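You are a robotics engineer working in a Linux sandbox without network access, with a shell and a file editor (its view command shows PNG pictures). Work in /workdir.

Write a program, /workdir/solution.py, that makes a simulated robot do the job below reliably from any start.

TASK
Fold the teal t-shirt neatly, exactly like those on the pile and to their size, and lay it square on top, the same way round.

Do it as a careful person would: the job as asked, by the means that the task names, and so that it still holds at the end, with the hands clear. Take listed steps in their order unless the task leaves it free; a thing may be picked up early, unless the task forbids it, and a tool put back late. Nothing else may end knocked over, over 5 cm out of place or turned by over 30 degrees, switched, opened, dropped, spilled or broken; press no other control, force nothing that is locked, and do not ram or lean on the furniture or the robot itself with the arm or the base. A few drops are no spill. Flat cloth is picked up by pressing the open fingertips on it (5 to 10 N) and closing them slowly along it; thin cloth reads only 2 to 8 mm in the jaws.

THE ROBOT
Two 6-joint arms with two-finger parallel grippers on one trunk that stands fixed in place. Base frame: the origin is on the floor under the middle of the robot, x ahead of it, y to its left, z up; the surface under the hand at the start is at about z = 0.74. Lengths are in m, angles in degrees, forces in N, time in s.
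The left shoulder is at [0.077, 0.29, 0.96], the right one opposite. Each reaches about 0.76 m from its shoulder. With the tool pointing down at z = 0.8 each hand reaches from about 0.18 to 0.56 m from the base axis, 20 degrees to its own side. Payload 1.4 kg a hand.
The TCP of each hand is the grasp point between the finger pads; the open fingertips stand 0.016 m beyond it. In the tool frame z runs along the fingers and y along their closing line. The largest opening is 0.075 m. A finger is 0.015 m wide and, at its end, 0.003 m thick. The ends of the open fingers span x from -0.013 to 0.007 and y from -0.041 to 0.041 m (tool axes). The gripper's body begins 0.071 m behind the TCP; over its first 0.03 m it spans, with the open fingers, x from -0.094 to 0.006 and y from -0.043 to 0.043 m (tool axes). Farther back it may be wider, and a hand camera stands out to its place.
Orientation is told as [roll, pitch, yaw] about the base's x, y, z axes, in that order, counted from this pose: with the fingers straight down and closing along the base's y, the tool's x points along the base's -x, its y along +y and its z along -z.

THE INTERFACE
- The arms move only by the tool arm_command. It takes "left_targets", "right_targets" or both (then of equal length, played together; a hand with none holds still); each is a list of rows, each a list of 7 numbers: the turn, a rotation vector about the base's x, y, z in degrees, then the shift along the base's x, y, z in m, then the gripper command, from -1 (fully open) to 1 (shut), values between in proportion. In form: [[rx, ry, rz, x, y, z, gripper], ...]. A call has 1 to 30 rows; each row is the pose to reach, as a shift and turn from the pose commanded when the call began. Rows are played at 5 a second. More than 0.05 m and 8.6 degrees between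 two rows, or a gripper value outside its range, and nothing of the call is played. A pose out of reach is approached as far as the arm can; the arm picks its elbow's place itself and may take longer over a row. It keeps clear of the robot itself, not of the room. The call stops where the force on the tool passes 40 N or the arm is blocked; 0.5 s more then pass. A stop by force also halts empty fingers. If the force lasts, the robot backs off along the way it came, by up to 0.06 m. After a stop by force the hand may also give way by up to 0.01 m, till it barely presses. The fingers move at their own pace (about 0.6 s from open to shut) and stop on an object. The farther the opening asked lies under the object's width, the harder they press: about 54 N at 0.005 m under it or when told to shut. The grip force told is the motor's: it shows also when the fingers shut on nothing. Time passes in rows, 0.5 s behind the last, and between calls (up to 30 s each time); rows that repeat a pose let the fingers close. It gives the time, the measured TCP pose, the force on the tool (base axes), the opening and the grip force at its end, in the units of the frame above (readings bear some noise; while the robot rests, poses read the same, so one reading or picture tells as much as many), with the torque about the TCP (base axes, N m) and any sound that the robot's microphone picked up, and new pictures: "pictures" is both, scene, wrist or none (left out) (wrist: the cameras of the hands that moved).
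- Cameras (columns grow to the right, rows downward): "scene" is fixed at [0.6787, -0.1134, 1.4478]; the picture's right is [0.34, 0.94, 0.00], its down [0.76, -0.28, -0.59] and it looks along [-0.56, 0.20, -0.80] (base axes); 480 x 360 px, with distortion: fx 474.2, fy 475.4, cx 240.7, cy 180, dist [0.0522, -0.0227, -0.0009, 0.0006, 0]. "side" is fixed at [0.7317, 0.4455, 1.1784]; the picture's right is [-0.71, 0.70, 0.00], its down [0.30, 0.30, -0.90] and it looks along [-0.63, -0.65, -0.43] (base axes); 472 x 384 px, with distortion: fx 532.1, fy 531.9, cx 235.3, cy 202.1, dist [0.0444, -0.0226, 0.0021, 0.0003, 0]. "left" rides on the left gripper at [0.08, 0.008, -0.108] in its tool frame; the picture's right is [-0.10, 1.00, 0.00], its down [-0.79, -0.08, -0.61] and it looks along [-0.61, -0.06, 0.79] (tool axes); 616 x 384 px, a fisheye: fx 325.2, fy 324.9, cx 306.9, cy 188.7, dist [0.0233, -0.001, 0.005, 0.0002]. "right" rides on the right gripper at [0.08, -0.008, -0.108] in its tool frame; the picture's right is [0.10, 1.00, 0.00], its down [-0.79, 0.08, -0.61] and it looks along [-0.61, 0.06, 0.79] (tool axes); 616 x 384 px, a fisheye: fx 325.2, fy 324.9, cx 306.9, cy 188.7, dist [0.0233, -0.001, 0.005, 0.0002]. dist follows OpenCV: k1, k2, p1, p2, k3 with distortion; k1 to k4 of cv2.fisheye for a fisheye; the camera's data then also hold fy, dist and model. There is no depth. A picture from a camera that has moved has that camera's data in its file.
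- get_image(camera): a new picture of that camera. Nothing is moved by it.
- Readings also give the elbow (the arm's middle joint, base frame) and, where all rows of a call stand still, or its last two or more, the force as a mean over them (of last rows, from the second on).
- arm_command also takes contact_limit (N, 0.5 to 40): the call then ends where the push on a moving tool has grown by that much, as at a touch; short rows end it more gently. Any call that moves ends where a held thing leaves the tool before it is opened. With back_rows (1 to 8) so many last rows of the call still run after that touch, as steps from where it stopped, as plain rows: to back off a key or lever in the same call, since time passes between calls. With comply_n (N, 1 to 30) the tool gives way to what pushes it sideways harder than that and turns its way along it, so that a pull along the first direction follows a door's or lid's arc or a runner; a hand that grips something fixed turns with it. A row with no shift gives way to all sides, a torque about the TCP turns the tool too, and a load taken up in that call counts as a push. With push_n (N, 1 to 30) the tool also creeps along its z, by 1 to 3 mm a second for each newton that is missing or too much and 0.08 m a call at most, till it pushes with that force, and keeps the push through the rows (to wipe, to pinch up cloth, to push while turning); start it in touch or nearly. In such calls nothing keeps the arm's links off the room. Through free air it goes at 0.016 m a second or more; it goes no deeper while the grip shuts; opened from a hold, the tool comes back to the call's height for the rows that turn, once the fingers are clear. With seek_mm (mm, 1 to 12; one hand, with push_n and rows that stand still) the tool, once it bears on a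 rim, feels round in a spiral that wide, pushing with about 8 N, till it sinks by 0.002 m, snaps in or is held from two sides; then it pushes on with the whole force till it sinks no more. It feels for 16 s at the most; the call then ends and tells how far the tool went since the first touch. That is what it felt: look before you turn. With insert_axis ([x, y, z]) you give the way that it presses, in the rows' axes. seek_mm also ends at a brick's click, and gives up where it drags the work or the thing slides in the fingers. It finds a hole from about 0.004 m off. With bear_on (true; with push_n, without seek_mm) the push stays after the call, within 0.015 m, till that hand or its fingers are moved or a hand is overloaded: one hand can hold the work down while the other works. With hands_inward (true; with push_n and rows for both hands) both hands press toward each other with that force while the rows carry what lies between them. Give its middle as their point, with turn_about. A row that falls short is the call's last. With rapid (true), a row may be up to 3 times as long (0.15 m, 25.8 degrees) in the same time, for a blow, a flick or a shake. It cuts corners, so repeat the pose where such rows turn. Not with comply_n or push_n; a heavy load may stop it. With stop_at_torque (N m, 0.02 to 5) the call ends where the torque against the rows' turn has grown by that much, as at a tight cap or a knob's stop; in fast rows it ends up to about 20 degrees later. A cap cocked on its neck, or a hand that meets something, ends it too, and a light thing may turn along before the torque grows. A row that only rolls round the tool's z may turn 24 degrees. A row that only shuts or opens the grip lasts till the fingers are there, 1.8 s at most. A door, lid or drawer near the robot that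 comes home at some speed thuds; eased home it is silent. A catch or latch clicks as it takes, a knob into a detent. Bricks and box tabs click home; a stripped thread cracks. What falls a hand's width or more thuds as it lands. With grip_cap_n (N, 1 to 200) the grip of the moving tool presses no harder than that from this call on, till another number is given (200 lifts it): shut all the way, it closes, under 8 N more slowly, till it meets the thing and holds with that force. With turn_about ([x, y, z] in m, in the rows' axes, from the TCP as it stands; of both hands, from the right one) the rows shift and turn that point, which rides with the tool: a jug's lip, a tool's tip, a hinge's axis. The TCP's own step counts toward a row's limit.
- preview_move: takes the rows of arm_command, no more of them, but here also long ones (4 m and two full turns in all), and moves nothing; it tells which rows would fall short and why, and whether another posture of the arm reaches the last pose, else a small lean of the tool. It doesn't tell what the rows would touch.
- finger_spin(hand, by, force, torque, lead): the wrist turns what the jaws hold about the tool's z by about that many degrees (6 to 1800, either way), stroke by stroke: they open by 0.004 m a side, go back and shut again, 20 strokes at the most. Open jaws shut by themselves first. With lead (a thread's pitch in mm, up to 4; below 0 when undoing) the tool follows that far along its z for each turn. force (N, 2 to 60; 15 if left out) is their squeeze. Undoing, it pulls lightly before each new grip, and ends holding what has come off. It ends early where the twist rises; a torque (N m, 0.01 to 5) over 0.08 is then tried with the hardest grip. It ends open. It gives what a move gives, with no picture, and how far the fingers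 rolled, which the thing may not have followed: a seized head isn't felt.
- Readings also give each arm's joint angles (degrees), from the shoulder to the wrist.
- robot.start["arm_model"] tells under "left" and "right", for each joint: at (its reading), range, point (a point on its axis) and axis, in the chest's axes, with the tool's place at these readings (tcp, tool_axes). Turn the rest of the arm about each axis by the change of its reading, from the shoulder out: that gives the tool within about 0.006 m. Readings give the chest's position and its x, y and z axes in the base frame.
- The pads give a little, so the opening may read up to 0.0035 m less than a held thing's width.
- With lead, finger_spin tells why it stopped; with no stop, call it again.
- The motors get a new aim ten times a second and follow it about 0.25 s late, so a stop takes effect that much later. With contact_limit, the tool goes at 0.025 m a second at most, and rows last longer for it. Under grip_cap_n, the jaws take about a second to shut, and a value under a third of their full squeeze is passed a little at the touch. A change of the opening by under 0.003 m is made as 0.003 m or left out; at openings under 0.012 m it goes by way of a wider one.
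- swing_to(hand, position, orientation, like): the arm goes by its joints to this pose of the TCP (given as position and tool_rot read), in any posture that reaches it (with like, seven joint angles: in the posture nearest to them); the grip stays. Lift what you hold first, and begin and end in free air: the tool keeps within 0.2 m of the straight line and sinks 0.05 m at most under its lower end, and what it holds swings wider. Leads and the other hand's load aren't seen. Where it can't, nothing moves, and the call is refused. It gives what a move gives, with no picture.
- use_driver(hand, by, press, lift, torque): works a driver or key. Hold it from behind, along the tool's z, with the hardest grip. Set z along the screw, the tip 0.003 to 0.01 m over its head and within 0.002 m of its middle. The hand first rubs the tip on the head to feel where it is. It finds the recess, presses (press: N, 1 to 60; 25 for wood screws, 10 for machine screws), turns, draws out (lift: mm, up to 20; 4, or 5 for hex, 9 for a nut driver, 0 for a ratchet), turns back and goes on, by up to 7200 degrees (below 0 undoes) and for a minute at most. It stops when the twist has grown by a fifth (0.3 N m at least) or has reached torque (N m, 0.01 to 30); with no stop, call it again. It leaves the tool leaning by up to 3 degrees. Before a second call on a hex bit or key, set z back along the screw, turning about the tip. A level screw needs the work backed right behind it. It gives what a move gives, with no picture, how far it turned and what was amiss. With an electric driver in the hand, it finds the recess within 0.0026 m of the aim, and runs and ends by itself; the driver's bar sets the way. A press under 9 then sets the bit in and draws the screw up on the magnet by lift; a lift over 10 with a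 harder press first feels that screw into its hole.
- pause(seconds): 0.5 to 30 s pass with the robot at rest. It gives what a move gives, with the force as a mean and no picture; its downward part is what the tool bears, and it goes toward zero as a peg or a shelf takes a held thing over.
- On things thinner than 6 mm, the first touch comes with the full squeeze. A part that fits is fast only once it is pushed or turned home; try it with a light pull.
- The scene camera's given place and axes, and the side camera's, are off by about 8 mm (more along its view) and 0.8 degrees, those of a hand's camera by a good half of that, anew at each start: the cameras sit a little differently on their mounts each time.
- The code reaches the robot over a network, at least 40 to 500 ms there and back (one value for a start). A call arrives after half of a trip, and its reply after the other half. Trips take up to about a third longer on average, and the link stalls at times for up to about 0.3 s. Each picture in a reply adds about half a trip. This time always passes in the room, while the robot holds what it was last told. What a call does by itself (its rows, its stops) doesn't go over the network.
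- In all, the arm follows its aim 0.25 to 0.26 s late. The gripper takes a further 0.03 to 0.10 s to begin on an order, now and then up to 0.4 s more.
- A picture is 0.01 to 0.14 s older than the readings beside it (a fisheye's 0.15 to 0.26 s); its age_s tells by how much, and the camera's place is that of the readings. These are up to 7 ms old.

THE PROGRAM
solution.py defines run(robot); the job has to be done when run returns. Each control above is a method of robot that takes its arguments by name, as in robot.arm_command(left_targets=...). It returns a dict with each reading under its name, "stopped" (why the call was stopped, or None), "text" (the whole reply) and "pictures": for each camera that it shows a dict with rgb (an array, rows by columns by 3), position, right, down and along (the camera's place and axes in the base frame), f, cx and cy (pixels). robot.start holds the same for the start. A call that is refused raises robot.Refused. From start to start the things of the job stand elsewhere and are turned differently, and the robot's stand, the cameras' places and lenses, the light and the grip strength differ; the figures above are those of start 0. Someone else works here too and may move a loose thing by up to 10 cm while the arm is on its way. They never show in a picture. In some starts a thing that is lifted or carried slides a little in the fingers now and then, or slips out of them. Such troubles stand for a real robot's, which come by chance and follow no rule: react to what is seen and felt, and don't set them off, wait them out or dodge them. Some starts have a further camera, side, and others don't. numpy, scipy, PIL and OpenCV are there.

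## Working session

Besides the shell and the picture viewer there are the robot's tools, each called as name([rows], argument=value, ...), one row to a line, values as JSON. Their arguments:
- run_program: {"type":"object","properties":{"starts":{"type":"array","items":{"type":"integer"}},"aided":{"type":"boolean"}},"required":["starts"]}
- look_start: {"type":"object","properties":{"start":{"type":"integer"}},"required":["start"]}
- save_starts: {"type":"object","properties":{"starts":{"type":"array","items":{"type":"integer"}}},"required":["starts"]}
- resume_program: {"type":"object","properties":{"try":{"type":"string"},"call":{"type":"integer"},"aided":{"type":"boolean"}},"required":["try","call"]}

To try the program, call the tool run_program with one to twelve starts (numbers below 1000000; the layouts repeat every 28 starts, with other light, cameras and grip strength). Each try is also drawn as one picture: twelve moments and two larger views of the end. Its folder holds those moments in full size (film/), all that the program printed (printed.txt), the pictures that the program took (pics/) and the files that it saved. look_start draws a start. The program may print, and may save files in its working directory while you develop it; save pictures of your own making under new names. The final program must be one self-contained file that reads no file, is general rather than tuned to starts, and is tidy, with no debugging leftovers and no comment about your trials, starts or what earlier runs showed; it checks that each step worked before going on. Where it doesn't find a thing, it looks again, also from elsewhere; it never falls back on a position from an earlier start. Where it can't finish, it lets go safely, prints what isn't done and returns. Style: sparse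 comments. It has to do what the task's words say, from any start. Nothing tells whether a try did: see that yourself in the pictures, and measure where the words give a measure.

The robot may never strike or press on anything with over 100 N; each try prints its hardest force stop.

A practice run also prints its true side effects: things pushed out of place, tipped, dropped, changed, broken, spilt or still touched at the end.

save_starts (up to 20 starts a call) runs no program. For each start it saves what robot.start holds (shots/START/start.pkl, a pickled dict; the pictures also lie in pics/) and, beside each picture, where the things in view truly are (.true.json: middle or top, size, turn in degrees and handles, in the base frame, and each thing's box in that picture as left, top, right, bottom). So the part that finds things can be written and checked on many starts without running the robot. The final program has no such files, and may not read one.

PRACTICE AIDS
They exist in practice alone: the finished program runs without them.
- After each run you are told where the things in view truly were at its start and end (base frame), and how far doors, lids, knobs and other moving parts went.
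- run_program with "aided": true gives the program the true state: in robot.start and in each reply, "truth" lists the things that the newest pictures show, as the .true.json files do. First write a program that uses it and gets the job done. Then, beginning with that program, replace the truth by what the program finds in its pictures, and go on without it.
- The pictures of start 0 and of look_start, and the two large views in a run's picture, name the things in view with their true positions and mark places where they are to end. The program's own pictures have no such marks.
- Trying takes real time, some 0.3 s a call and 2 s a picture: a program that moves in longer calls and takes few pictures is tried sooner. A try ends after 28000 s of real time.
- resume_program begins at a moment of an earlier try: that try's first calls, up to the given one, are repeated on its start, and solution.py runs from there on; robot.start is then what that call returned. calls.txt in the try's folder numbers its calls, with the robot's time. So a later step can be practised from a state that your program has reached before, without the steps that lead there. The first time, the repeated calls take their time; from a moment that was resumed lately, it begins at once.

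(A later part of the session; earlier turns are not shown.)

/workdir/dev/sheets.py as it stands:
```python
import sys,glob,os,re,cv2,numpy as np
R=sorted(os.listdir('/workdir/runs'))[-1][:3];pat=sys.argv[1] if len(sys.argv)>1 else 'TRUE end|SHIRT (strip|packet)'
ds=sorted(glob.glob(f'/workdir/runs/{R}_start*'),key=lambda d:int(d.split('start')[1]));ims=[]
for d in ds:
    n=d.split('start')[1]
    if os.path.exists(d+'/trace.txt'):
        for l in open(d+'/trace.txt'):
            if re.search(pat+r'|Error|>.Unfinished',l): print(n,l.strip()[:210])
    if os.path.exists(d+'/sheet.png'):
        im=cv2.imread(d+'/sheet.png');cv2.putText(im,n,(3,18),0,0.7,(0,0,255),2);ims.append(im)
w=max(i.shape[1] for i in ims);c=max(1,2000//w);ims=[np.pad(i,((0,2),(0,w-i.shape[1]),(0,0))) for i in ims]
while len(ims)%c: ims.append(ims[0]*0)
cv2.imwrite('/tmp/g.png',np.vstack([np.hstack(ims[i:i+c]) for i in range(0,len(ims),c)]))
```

```bash
cd /workdir/dev && ls && python3 sheets.py '^> TRUE end' | head -40; wc -l *.py
```

```text
alt.py
b.sh
base0.py
cam.py
common.py
core.py
devlog.py
e1.py
e10.py
e11.py
e2.py
e3.py
e4.py
e5.py
e6.py
e7.py
e8.py
e9.py
ed.py
grid.py
hooks.py
job.py
kin.py
lib.py
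mk.py
motion.py
old
pile.py
pnp.pkl
raw.py
reach.py
replay.py
seg.py
sheets.py
show.sh
survey.py
t1.py
t10.py
t2.py
t3.py
t4.py
t5.py
t6.py
t7.py
t8.py
t9.py
var.py
45 > TRUE end top 0.849 c [-22, -11] neck [87, -18] cor [[-117, -97], [85, -93], [67, 86], [-115, 70]] own [[78, 57], [42, -50], [16, 0], [26, -63]] 0.26 moved [-0. -0.]
73 > TRUE end top 0.853 c [-19, 2] neck [83, 29] cor [[-102, -89], [103, -35], [52, 93], [-105, 81]] own [[57, 73], [67, -54], [18, 32], [35, -38]] 0.24 moved [-0. -0.]
101 > TRUE end top 0.847 c [-74, -1] neck [35, 8] cor [[-145, -97], [33, -81], [23, 91], [-159, 70]] own [[-19, 48], [-3, -61], [-26, 35], [-33, -47]] 0.24 moved [12. -1.]
129 > TRUE end top 0.852 c [-66, -2] neck [28, -15] cor [[-135, -92], [41, -82], [36, 68], [-157, 81]] own [[-2, 42], [-5, -51], [-27, -6], [-24, -47]] 0.24 moved [8. 0.]
157 > TRUE end top 0.848 c [-37, -1] neck [77, -10] cor [[-138, -82], [80, -68], [74, 83], [-125, 84]] own [[64, 53], [20, -41], [10, 7], [17, -50]] 0.25 moved [-0. -0.]
185 > TRUE end top 0.86 c [-11, -2] neck [86, -32] cor [[-99, -83], [101, -61], [81, 94], [-104, 66]] own [[22, 5], [33, -38], [63, 26], [76, -14]] 0.26 moved [-0. -0.]
213 > TRUE end top 0.848 c [-1, -4] neck [84, -52] cor [[-89, -84], [106, -84], [95, 86], [-90, 77]] own [[52, 18], [37, -38], [64, 22], [74, -24]] 0.25 moved [-0. -0.]
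241 > TRUE end top 0.845 c [-21, 6] neck [81, -2] cor [[-111, -80], [97, -47], [75, 97], [-118, 83]] own [[41, 68], [55, -72], [16, 29], [24, -39]] 0.27 moved [-0. -0.]
269 > TRUE end top 0.841 c [-24, 5] neck [90, -4] cor [[-114, -84], [85, -83], [90, 85], [-117, 85]] own [[64, 77], [12, -54], [19, 11], [8, -47]] 0.27 moved [-0. -0.]
297 > TRUE end top 0.846 c [-7, 0] neck [90, -41] cor [[-94, -90], [111, -59], [89, 90], [-98, 87]] own [[31, 27], [22, -37], [49, 9], [53, -34]] 0.26 moved [-0. -0.]
    43 alt.py
    42 base0.py
    28 cam.py
   134 common.py
   389 core.py
    46 devlog.py
    24 e1.py
    12 e10.py
    10 e11.py
    23 e2.py
    44 e3.py
    47 e4.py
    53 e5.py
    16 e6.py
    36 e7.py
    11 e8.py
    24 e9.py
     4 ed.py
    12 grid.py
    39 hooks.py
   345 job.py
    30 kin.py
    23 lib.py
     7 mk.py
   167 motion.py
    95 pile.py
    13 raw.py
    21 reach.py
    13 replay.py
    26 seg.py
    13 sheets.py
   112 survey.py
    10 t1.py
    14 t10.py
    45 t2.py
    28 t3.py
    33 t4.py
    23 t5.py
    12 t6.py
    27 t7.py
    17 t8.py
    16 t9.py
     1 var.py
  2128 total
```

```bash
cd /workdir/dev && cat core.py motion.py
```

```text
"""Fold the teal t-shirt like those on the pile and lay it on top of them."""
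import functools

import cv2
import numpy as np
from scipy.interpolate import CubicHermiteSpline
from scipy.optimize import least_squares
from scipy.spatial.transform import Rotation

HANDS = ("left", "right")
SIDE = {"left": 1, "right": -1}
UP = np.array([0.0, 0.0, 1.0])
TOOL_DOWN = np.diag([-1.0, 1.0, -1.0])
TABLE = 0.74
CLOTH = TABLE + 0.002
TIP = 0.016
FULL_OPENING = 0.075
JOINTS = [0, 1, 3, 4, 5, 6]
JOINT_STIFFNESS = np.array([80.0, 80.0, 80.0, 10.0, 10.0, 10.0])

# The shirt's left half: u runs from the hem to the collar, v to the left.
HALF_PATTERN = np.array([[0, .1665], [.260, .165], [.245, .2045], [.332, .2585], [.342, .253],
                         [.397, .153], [.429, .074], [.443, .052], [.431, .033], [.427, 0]])
PATTERN = np.vstack([HALF_PATTERN, HALF_PATTERN[-2::-1] * [1, -1]])
SHOULDER, NECK = 0.421, 0.427
FOLDED = np.array([0.21, 0.18])


class Unfinished(Exception):
    pass


# ---------------------------------------------------------------- geometry

def turn(vector):
    return Rotation.from_rotvec(vector).as_matrix()


def turn_vector(matrix):
    return Rotation.from_matrix(matrix).as_rotvec()


def orientation(roll, pitch, yaw):
    return Rotation.from_euler("xyz", [roll, pitch, yaw], degrees=True).as_matrix() @ TOOL_DOWN


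def wrap(angle):
    return (angle + np.pi) % (2 * np.pi) - np.pi


def nearest_edge(points, polygon):
    """Signed distance to a clockwise polygon (outside positive) and the outward normal there."""
    step = np.roll(polygon, -1, 0) - polygon
    rel = points[:, None] - polygon
    along = np.clip((rel * step).sum(2) / (step * step).sum(1), 0, 1)
    off = rel - along[..., None] * step
    beside = (rel[..., 1] < 0) != (rel[..., 1] < step[:, 1])
    ahead = (rel[..., 1] * step[:, 0] - rel[..., 0] * step[:, 1]) * step[:, 1] > 0
    inside = (beside & ahead).sum(1) % 2 == 1
    k = np.linalg.norm(off, axis=2).argmin(1)
    off, step = off[np.arange(len(points)), k], step[k]
    normal = np.c_[-step[:, 1], step[:, 0]] / np.linalg.norm(step, axis=1)[:, None]
    return np.linalg.norm(off, axis=1) * np.where(inside, -1, 1), normal


def box(length, width):
    return np.array([[0, width / 2], [length, width / 2], [length, -width / 2], [0, -width / 2]])


class Frame:
    """A place and heading on the table."""

    def __init__(self, x, y, angle):
        self.origin, self.angle = np.array([x, y, 0.0]), angle
        self.axes = turn(angle * UP)

    def at(self, u, v, z=TABLE):
        return self.origin + self.axes @ [u, v, z]

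    def world(self, local):
        return np.asarray(local) @ self.axes[:2, :2].T + self.origin[:2]

    def local(self, points):
        return (np.asarray(points)[..., :2] - self.origin[:2]) @ self.axes[:2, :2]

    def grid(self, u, v, z):
        u, v = np.meshgrid(u, v, indexing="ij")
        return np.dstack([self.world(np.dstack([u, v])), np.full_like(u, z)])

    def moved(self, u, v, angle=0.0):
        return Frame(*self.at(u, v)[:2], self.angle + angle)

    def tool(self, yaw=0.0, lean=0.0, roll=0.0):
        """Tool orientation in degrees: lean is about the closing line, roll about the finger's width."""
        return self.axes @ orientation(roll, -lean, yaw)

    def gap(self, other, points):
        return np.linalg.norm(self.world(points) - other.world(points), axis=1).max()


# ---------------------------------------------------------------- arms

class Arm:
    """Kinematics of one arm, as its motors read and as it truly stands."""

    # Joint offsets, shift of the base, turn and shift of the camera on its mount.
    SPREAD = np.array([.012, .02, .02, .05, .04, .05] + [.015] * 3 + [.008] * 3 + [.004] * 3)

    def __init__(self, start, hand):
        model, chest = start["arm_model"][hand], np.array(start["chest position"])
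        self.hand = hand
        self.home = np.radians(model["at"])[JOINTS]
        self.range = np.radians(model["range"])[JOINTS] + [0.035, -0.035]
        self.range[2, 0] = np.radians(38)  # a straighter elbow upsets the arm
        self.points = np.array(model["point"])[JOINTS] + chest
        self.axes = np.array(model["axis"], float)[JOINTS]
        self.axes /= np.linalg.norm(self.axes, axis=1)[:, None]
        self.tcp = np.array(model["tcp"]) + chest
        self.tool = Rotation.from_matrix(np.array(model["tool_axes"]).T).as_matrix()
        self.errors = np.zeros(15)
        picture = start["pictures"][hand]
        position, axes = self.forward(self.joints(start))[:2]
        self.mount = axes.T @ (picture["position"] - position), axes.T @ picture_axes(picture)

    def joints(self, reply):
        return np.radians(reply[self.hand + "_joint angles"])[JOINTS]

    def forward(self, q):
        """TCP, tool axes and Jacobian for joint angles."""
        axes, shift, points, directions = np.eye(3), np.zeros(3), [], []
        for point, axis, step in zip(self.points, self.axes, turn(self.axes * (q - self.home)[:, None])):
            points.append(axes @ point + shift)
            directions.append(axes @ axis)
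            shift, axes = shift + axes @ (point - step @ point), axes @ step
        tcp = axes @ self.tcp + shift
        return tcp, axes @ self.tool, np.vstack([np.cross(directions, tcp - points).T, np.transpose(directions)])

    def true_pose(self, q, errors=None):
        errors = self.errors if errors is None else errors
        position, axes, _ = self.forward(q + errors[:6])
        return position + errors[6:9], axes

    def true_mount(self, errors):
        return self.mount[0] + errors[12:15], turn(errors[9:12]) @ self.mount[1]

    def camera(self, q, errors=None):
        errors = self.errors if errors is None else errors
        position, axes = self.true_pose(q, errors)
        shift, tilt = self.true_mount(errors)
        return position + axes @ shift, axes @ tilt

    def solve(self, position, axes, q=None):
        """Joint readings at which the tool truly has this pose, and the miss in place and turn; the turn yields first."""
        if q is None:
            out = position - self.points[0]
            q = np.array([np.arctan2(out[1], out[0]) * self.axes[0, 2], 0.4, 1.7, 0.7, np.pi / 2, 0])
        for i in range(30):
            here, facing, jacobian = self.forward(q + self.errors[:6])
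            miss = np.r_[position - here - self.errors[6:9], turn_vector(axes @ facing.T)]
            weight = np.repeat([1, 0.2 if i < 14 else 0.04], 3)
            if np.linalg.norm(weight * miss) < 1e-4:
                break
            jacobian = jacobian * weight[:, None]
            pull = jacobian.T @ (weight * miss)
            jacobian[:, np.where(pull > 0, q >= self.range[:, 1], q <= self.range[:, 0])] = 0
            step = np.linalg.solve(jacobian.T @ jacobian + 5e-5 * np.eye(6), jacobian.T @ (weight * miss))
            q = np.clip(q + step * 0.4 / max(0.4, np.abs(step).max()), *self.range.T)
        return q, np.linalg.norm(miss[:3]), np.linalg.norm(miss[3:])

    def reaches(self, position, axes):
        return max(self.solve(position, axes)[1:]) < 0.005


# ---------------------------------------------------------------- pictures

def picture_axes(picture):
    return Rotation.from_matrix(np.array([picture[k] for k in ("right", "down", "along")]).T).as_matrix()


class View:
    """A hand camera's picture with the camera's true pose."""

    def __init__(self, reply, arm):
        picture = reply["pictures"][arm.hand]
        self.arm, self.q, self.rgb = arm, arm.joints(reply), picture["rgb"]
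        self.focal = np.array([picture["f"], picture["fy"]])
        self.centre = np.array([picture["cx"], picture["cy"]])
        self.lens = np.r_[np.asarray(picture["dist"])[::-1], 1]
        r, g, b = np.moveaxis(cv2.GaussianBlur(self.rgb.astype(np.float32), (0, 0), 0.8), 2, 0)
        self.teal = (g - r > 0.16 * (g + r) + 3) & (g > 0.85 * b)
        self.grey, self.warmth = (r + g + b) / 3, (r - b) / (r + b + 1)
        self.wood = (self.warmth > 0.07) & (r > g) & (r > 45)
        self.rim = self.rays(self.rim_pixels())

    @property
    def position(self):
        return self.arm.camera(self.q)[0]

    @property
    def axes(self):
        return self.arm.camera(self.q)[1]

    def rays(self, pixels):
        m = (pixels - self.centre) / self.focal
        radius = np.linalg.norm(m, axis=1) + 1e-12
        angle = radius
        for _ in range(6):
            angle = radius / np.polyval(self.lens, angle ** 2)
        return np.c_[m * (np.sin(angle) / radius)[:, None], np.cos(angle)]

    def pixels(self, local):
        radius = np.linalg.norm(local[..., :2], axis=-1) + 1e-12
        angle = np.arctan2(radius, local[..., 2])
        return local[..., :2] * (angle * np.polyval(self.lens, angle ** 2) / radius)[..., None] * self.focal + self.centre

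    def sample(self, image, points):
        """An image's values at a grid of points in the room; 0 out of sight."""
        pixels = self.pixels((points - self.position) @ self.axes).astype(np.float32)
        return cv2.remap(image.astype(np.float32), pixels[..., 0], pixels[..., 1], cv2.INTER_LINEAR)

    def rim_at(self, z):
        """Where the rays along the cloth's rim meet a level, and the way there from the camera."""
        rays = self.rim @ self.axes.T
        rays = rays[rays[:, 2] < -0.2]
        way = rays * (z - self.position[2]) / rays[:, 2:]
        return self.position + way, way

    def rim_pixels(self):
        """Sub-pixel points where teal cloth borders on the wooden table."""
        mask = cv2.morphologyEx(self.teal.astype(np.uint8), cv2.MORPH_OPEN, np.ones((3, 3), np.uint8))
        contours = [c[:, 0] for c in cv2.findContours(mask, cv2.RETR_EXTERNAL, cv2.CHAIN_APPROX_NONE)[0] if len(c) > 60]
        if not contours:
            return np.zeros((0, 2))
        points = np.vstack(contours)[::3]
        soft = cv2.GaussianBlur(mask.astype(np.float32), (0, 0), 2.0)
        outward = -np.stack([cv2.Sobel(soft, cv2.CV_32F, *d)[points[:, 1], points[:, 0]] for d in ((1, 0), (0, 1))], 1)
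        outward /= np.linalg.norm(outward, axis=1)[:, None] + 1e-9
        steps = np.arange(-3, 6.01, 0.5)
        lines = (points[:, None] + steps[:, None] * outward[:, None]).astype(np.float32)

        def across(image):
            return cv2.remap(image.astype(np.float32), lines[..., 0], lines[..., 1], cv2.INTER_LINEAR)

        good = (across(self.wood)[:, -4:].min(1) > 0.5) & (across(self.teal)[:, 0] > 0.5)
        red = across(cv2.GaussianBlur(self.rgb[..., 0].astype(np.float32), (0, 0), 0.6))
        low, high = red[:, :3].mean(1, keepdims=True), red[:, -4:].mean(1, keepdims=True)
        edge = steps[-1] + 0.25 - 0.5 * np.clip((red - low) / np.maximum(high - low, 10), 0, 1).sum(1)
        return (points + edge[:, None] * outward)[good]

    def fingertips(self):
        """Pairs of an open fingertip's place in the tool frame and the ray on which it is seen."""
        light = cv2.GaussianBlur(self.rgb.max(2).astype(np.float32), (0, 0), 0.7)
        found = []
        for y in (-0.040, 0.040):
            tip = np.array([0.0045, y, TIP])
            column, row = self.pixels((tip - self.arm.mount[0]) @ self.arm.mount[1]).astype(int) - 40
            window = light[row:row + 90, column:column + 80]
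            dark, behind = np.percentile(window, 5), np.percentile(window[:10], 30)
            labels = cv2.connectedComponents((window < (dark + behind) / 2).astype(np.uint8))[1]
            rows, columns = np.nonzero(labels == np.bincount(labels[-1][labels[-1] > 0], minlength=2).argmax())
            if behind > 2 * dark and len(rows) and rows.min() > 3:
                pixel = [columns[rows <= rows.min() + 2].mean() + column, rows.min() + row - 0.5]
                found.append((tip, self.rays(np.array([pixel]))[0]))
        return found


def table_grid(step, z):
    return Frame(0, 0, 0).grid(np.arange(0, 1, step), np.arange(-0.85, 0.85, step), z)


def covered(grid, polygon, margin=0.0):
    return nearest_edge(grid[..., :2].reshape(-1, 2), polygon)[0].reshape(grid.shape[:-1]) < margin


class Cover:
    """A map of one level: 1 where the views show teal cloth, -1 where the table, 0 where neither."""

    STEP = 0.006

    def __init__(self, views, z, leave_out=None):
        self.grid = table_grid(self.STEP, z)
        teal, wood = (sum(v.sample(getattr(v, kind), self.grid) for v in views) for kind in ("teal", "wood"))
        self.cloth = (teal - wood) / np.maximum(teal + wood, 1)
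        if leave_out is not None:
            self.cloth[covered(self.grid, leave_out, 0.02) & (self.cloth > 0)] = 0

    def find(self, polygon, degrees):
        """The frame in which a polygon best covers cloth with bare table round it, and a score up to 1."""
        size, middle = 57, (polygon.min(0) + polygon.max(0)) / 2
        cloth, best = np.pad(self.cloth, size).astype(np.float32), (None, -np.inf)
        for angle in np.radians(degrees):
            corners = Frame(0, 0, angle).world(polygon - middle) / self.STEP + size
            inside = cv2.fillPoly(np.zeros((2 * size + 1,) * 2, np.uint8), [np.int32(corners[:, ::-1].round())], 1)
            kernel = 2.0 * inside - cv2.dilate(inside, cv2.getStructuringElement(cv2.MORPH_ELLIPSE, (11, 11)))
            scores = cv2.matchTemplate(cloth, kernel.astype(np.float32), cv2.TM_CCORR) / np.abs(kernel).sum()
            i, j = np.unravel_index(scores.argmax(), scores.shape)
            if scores[i, j] > best[1]:
                best = Frame(*self.grid[i, j, :2], angle).moved(*-middle), scores[i, j]
        return best

    def misfit(self, polygon):
        """The area of bare table inside a polygon and of cloth round it."""
        off = nearest_edge(self.grid[..., :2].reshape(-1, 2), polygon)[0].reshape(self.cloth.shape)
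        wrong = (off < -0.01) & (self.cloth < -0.5) | (off > 0.01) & (off < 0.2) & (self.cloth > 0.5)
        return wrong.sum() * self.STEP ** 2


def rims(views, z, leave_out=None):
    points, way = (np.concatenate(part) for part in zip(*(v.rim_at(z) for v in views)))
    keep = slice(None) if leave_out is None else ~covered(points, leave_out, 0.015)
    return points[keep], way[keep]


def fit_shape(rim, outline, frame, sizes=(), slack=(), top_only=False):
    """Fits a frame and the sizes of outline(*sizes) to rim points; None if there are too few."""
    points, way = rim
    off, outward = nearest_edge(frame.local(points), outline(*sizes))
    near = np.abs(off) < 0.05
    if top_only:
        near &= (outward * (way @ frame.axes)[:, :2]).sum(1) > 0.03
    points, noise = points[near], 0.001 + 0.004 * np.linalg.norm(way[near], axis=1)
    if len(points) < 40:
        return None

    def misses(x):
        off = nearest_edge(Frame(*x[:3]).local(points), outline(*x[3:]))[0]
        return np.r_[off / noise, (x[3:] - sizes) / slack]

    x, play = np.r_[frame.origin[:2], frame.angle, sizes], np.r_[1, 1, 1, 7 * np.array(slack)]
    bounds = x - play, x + play
    for scale in (5, 1.5):
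        x = least_squares(misses, x, bounds=bounds, loss="cauchy", f_scale=scale, x_scale=0.01, max_nfev=25).x
    return Frame(*x[:3]), x[3:]


# ---------------------------------------------------------------- calibration on the flat shirt

def camera_over_shirt(view, shirt):
    """The camera's pose in the shirt's frame from the outline alone, with its weight; None if too little fits."""
    position, axes = shirt.axes.T @ (view.position - shirt.origin), shirt.axes.T @ view.axes
    prior, drift = np.diag([1 / .06 ** 2] * 3 + [1 / .04 ** 2] * 3), np.zeros(6)
    for scale in np.r_[np.geomspace(0.04, 0.003, 14), [0.003] * 4]:
        rays = view.rim @ axes.T
        rays = rays[rays[:, 2] < -0.15]
        if len(rays) < 50:
            return None
        reach = (CLOTH - position[2]) / rays[:, 2]
        off, normal = nearest_edge((position + rays * reach[:, None])[:, :2], PATTERN)
        slope = np.c_[normal, -(normal * rays[:, :2]).sum(1) / rays[:, 2]]
        gain = 1 / (reach * np.linalg.norm(slope, axis=1))
        jacobian = np.c_[np.cross(rays, slope) * reach[:, None], slope] * gain[:, None]
        off = off * gain
        weight = 1 / (1 + (off / scale) ** 2) ** 2 / scale ** 2
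        information = jacobian.T @ (jacobian * weight[:, None])
        step = -np.linalg.solve(information + prior, jacobian.T @ (off * weight) + prior @ drift)
        position, axes, drift = position + step[3:], turn(step[:3]) @ axes, drift + step
    if (np.abs(off) < 0.004).sum() < max(50, 0.35 * len(off)):
        return None
    spread = np.linalg.inv(information + 0.01 * prior) + np.diag([.003 ** 2] * 3 + [.001 ** 2] * 3)
    return position, axes, np.linalg.cholesky(np.linalg.inv(spread)).T


def calibrate(arms, views, shirt):
    """Fits both arms' errors and the shirt's frame to the views; None if they disagree."""
    sightings = [(view, pose) for view in views if (pose := camera_over_shirt(view, shirt))]
    tips = [(view.arm.hand, *pair) for view in views for pair in view.fingertips()]

    def misses(x):
        errors, frame = dict(zip(HANDS, x[:30].reshape(2, 15))), Frame(*x[30:])
        parts = []
        for view, (position, axes, weight) in sightings:
            here, facing = view.arm.camera(view.q, errors[view.arm.hand])
            turned = turn_vector(frame.axes.T @ facing @ axes.T)
            parts.append(weight @ np.r_[turned, frame.axes.T @ (here - frame.origin) - position])
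        mounts = {hand: arms[hand].true_mount(errors[hand]) for hand in HANDS}
        for hand, tip, ray in tips:
            parts.append(np.cross(mounts[hand][1] @ ray, tip - mounts[hand][0]) / 0.001)
        return np.concatenate(parts + [errors[hand] / Arm.SPREAD for hand in HANDS])

    x = np.r_[np.zeros(30), shirt.origin[:2], shirt.angle]
    fit = least_squares(misses, x, loss="soft_l1", f_scale=2.0, x_scale=0.01, max_nfev=15)
    errors = np.linalg.norm(fit.fun[:6 * len(sightings)].reshape(-1, 6), axis=1)
    agreeing = [view.arm.hand for (view, _), error in zip(sightings, errors) if error < 6]
    note("calibration", errors.round(1))  # dev
    if min(agreeing.count(hand) for hand in HANDS) < 3 or (errors > 15).sum() > 1:
        return None
    for hand, errors in zip(HANDS, fit.x[:30].reshape(2, 15)):
        arms[hand].errors = errors
    return Frame(*fit.x[30:])


# ---------------------------------------------------------------- motion

class Aim:
    """Where the middle between the fingertips is to be, with the opening and the downward press."""

    # Balls round the camera and the gripper's corners: place from the fingertips, radius.
    BULGES = np.array([[.08, 0, -.124, .035]] + [[x, y, -.087, .012] for x in (-.094, .006) for y in (-.043, .043)])

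    def __init__(self, tip, axes, opening=FULL_OPENING, press=0.0):
        self.tip, self.axes, self.opening, self.press = np.asarray(tip, float), axes, opening, press

    @property
    def tcp(self):
        return self.tip - TIP * self.axes[:, 2]

    @property
    def underside(self):
        return self.tip[2] + (self.BULGES[:, :3] @ self.axes[2] - self.BULGES[:, 3]).min()

    def but(self, shift=0.0, **changes):
        aim = Aim(**{**vars(self), **changes})
        aim.tip = aim.tip + shift
        return aim

    def tilted(self, axis, degrees):
        return self.but(axes=turn(np.radians(degrees) * axis) @ self.axes)

    def rows_to(self, other, pace):
        return max(np.linalg.norm(other.tcp - self.tcp) / pace,
                   np.degrees(np.linalg.norm(turn_vector(other.axes @ self.axes.T))) / max(7.5, 150 * pace) + abs(other.press - self.press) / 3.5)

    def toward(self, other, t):
        axes = turn(t * turn_vector(other.axes @ self.axes.T)) @ self.axes
        return Aim(self.tip + t * (other.tip - self.tip), axes,
                   self.opening + t * (other.opening - self.opening), self.press + t * (other.press - self.press))


class Robot:
    """Moves the hands to true poses and keeps track of what they were last told."""

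    LEEWAY = sorted(((lean, spin) for lean in range(0, 67, 3) for spin in range(-45, 46, 15)),
                    key=lambda pair: pair[0] + abs(pair[1]))

    def __init__(self, robot):
        self.robot, self.reply = robot, robot.start
        self.arms = {hand: Arm(robot.start, hand) for hand in HANDS}
        self.told = {hand: arm.joints(robot.start) for hand, arm in self.arms.items()}
        self.aims = {hand: self.pose(hand, self.told[hand]) for hand in HANDS}

    def pose(self, hand, q, opening=FULL_OPENING):
        position, axes = self.arms[hand].true_pose(q)
        return Aim(position + TIP * axes[:, 2], axes, opening)

    def where(self, hand):
        return self.pose(hand, self.arms[hand].joints(self.reply), self.opening(hand))

    def opening(self, hand):
        return self.reply[hand + "_gripper_width"]

    def holds(self, hand):
        return self.opening(hand) > 0.001

    def refresh(self, hand, q=None):
        """Renews the hand's aim from joint angles that stand for its command."""
        self.told[hand] = self.told[hand] if q is None else q
        self.aims[hand] = self.pose(hand, self.told[hand], self.aims[hand].opening)

    def reaches(self, hand, aim, floor=TABLE):
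        return aim.underside > floor and self.arms[hand].reaches(aim.tcp, aim.axes)

    def stretched(self, hand, aim, floor=TABLE):
        """The aim, leaned away from the shoulder and spun no more than it takes to reach it; None if in vain."""
        hinge = np.cross(aim.tip - self.arms[hand].points[0], UP)
        for lean, spin in self.LEEWAY:
            trial = aim.tilted(aim.axes[:, 2], spin).tilted(hinge / np.linalg.norm(hinge), lean)
            if self.reaches(hand, trial, floor):
                return trial
        return None

    def near(self, hand, aim):
        """A pose in free air that the hand reaches, as like the aim as can be."""
        rest = resting(hand).but(opening=aim.opening)
        return next(filter(None, (self.stretched(hand, aim.toward(rest, t)) for t in (0, 0.15, 0.3, 0.6))), rest)

    def steps(self, legs, pace):
        """Cuts legs, each {hand: aim} with an optional least number of rows, into rows of {hand: (joint angles, aim)}."""
        hands = [hand for hand in HANDS if any(hand in leg for leg in legs)]
        rows = [{hand: (self.told[hand], self.aims[hand]) for hand in hands}]
        for leg in legs:
            ends = {hand: (aim, leg.get(hand, aim)) for hand, (_, aim) in rows[-1].items()}
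            count = int(np.ceil(max(leg.get("rows", 1), *(a.rows_to(b, pace) for a, b in ends.values()))))
            for i in range(1, count + 1):
                rows.append({})
                for hand, (start, goal) in ends.items():
                    arm, aim = self.arms[hand], start.toward(goal, i / count)
                    q, miss, _ = arm.solve(aim.tcp, aim.axes, rows[-2][hand][0])
                    rows[-1][hand] = q - aim.press * arm.forward(q)[2][2] / JOINT_STIFFNESS, aim
                    if i == count and miss > 0.02:
                        raise Unfinished(f"the {hand} hand cannot reach {goal.tip.round(2)}")
        return rows

    def targets(self, rows):
        targets = {}
        for hand in rows[0]:
            origin, axes, _ = self.arms[hand].forward(self.told[hand])
            targets[hand + "_targets"] = lines = []
            for q, aim in (row[hand] for row in rows):
                position, facing, _ = self.arms[hand].forward(q)
                grip = np.clip(1 - 2 * aim.opening / FULL_OPENING, -1, 1)
                lines.append([*np.degrees(turn_vector(facing @ axes.T)).tolist(), *(position - origin).tolist(), float(grip)])
        return targets

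    def play(self, rows, **options):
        """Plays the rows after the first, splitting any that are too long; False if the robot stopped or fell short."""
        queue, rows = rows[:0:-1], rows[:1]
        while queue:
            last, row = rows[-1], queue[-1]
            if all(self.pose(h, last[h][0]).rows_to(self.pose(h, row[h][0]), 0.046) < (3.1 if options.get("rapid") else 1.08) for h in row):
                rows.append(queue.pop())
            else:
                queue.append({h: ((last[h][0] + row[h][0]) / 2, last[h][1].toward(row[h][1], 0.5)) for h in row})
        for part in np.array_split(rows[1:], (len(rows) + 28) // 30):
            self.reply = self.robot.arm_command(**self.targets(part), **options)
            failed = self.reply["stopped"] or "out of reach" in self.reply["text"]
            for hand in part[-1]:
                self.told[hand], self.aims[hand] = part[-1][hand]
                if failed:
                    self.refresh(hand, self.arms[hand].joints(self.reply))
            if failed:
                return False
        return True

    def move(self, *legs, pace=0.04, **options):
        return self.play(self.steps(legs, pace), **options)

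    def travel(self, aims):
        """Goes through free air by the joints, never below the straight way."""
        rows = [{hand: (self.told[hand], self.aims[hand]) for hand in aims}]
        goals = {hand: self.arms[hand].solve(aim.tcp, aim.axes)[0] for hand, aim in aims.items()}
        count = int(np.ceil(max(2, *(self.aims[hand].rows_to(aim, 0.04) for hand, aim in aims.items()),
                                *(np.abs(q - self.told[hand]).max() / 0.14 for hand, q in goals.items()))))
        for t in np.arange(1, count + 1) / count:
            rows.append({})
            for hand, aim in aims.items():
                q = self.told[hand] + t * (goals[hand] - self.told[hand])
                pose = self.pose(hand, q, aim.opening)
                pose.tip[2] = max(pose.tip[2], self.aims[hand].toward(aim, t).tip[2])
                rows[-1][hand] = self.arms[hand].solve(pose.tcp, pose.axes, q)[0], pose
        return self.play(rows)

    def views(self, *hands):
        """Lets the hands come to rest in free air and gives their pictures."""
        self.move({**{hand: self.aims[hand] for hand in hands}, "rows": 2}, pictures="wrist")
        for hand in hands:
            if np.linalg.norm(self.where(hand).tip - self.aims[hand].tip) > 0.012:
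                self.refresh(hand, self.arms[hand].joints(self.reply))
        return [View(self.reply, self.arms[hand]) for hand in hands]

    def look(self, aims):
        self.travel({hand: self.near(hand, aim) for hand, aim in aims.items()})
        return self.views(*aims)


def resting(hand):
    return Aim([0.32, SIDE[hand] * 0.3, 0.97], TOOL_DOWN)
```

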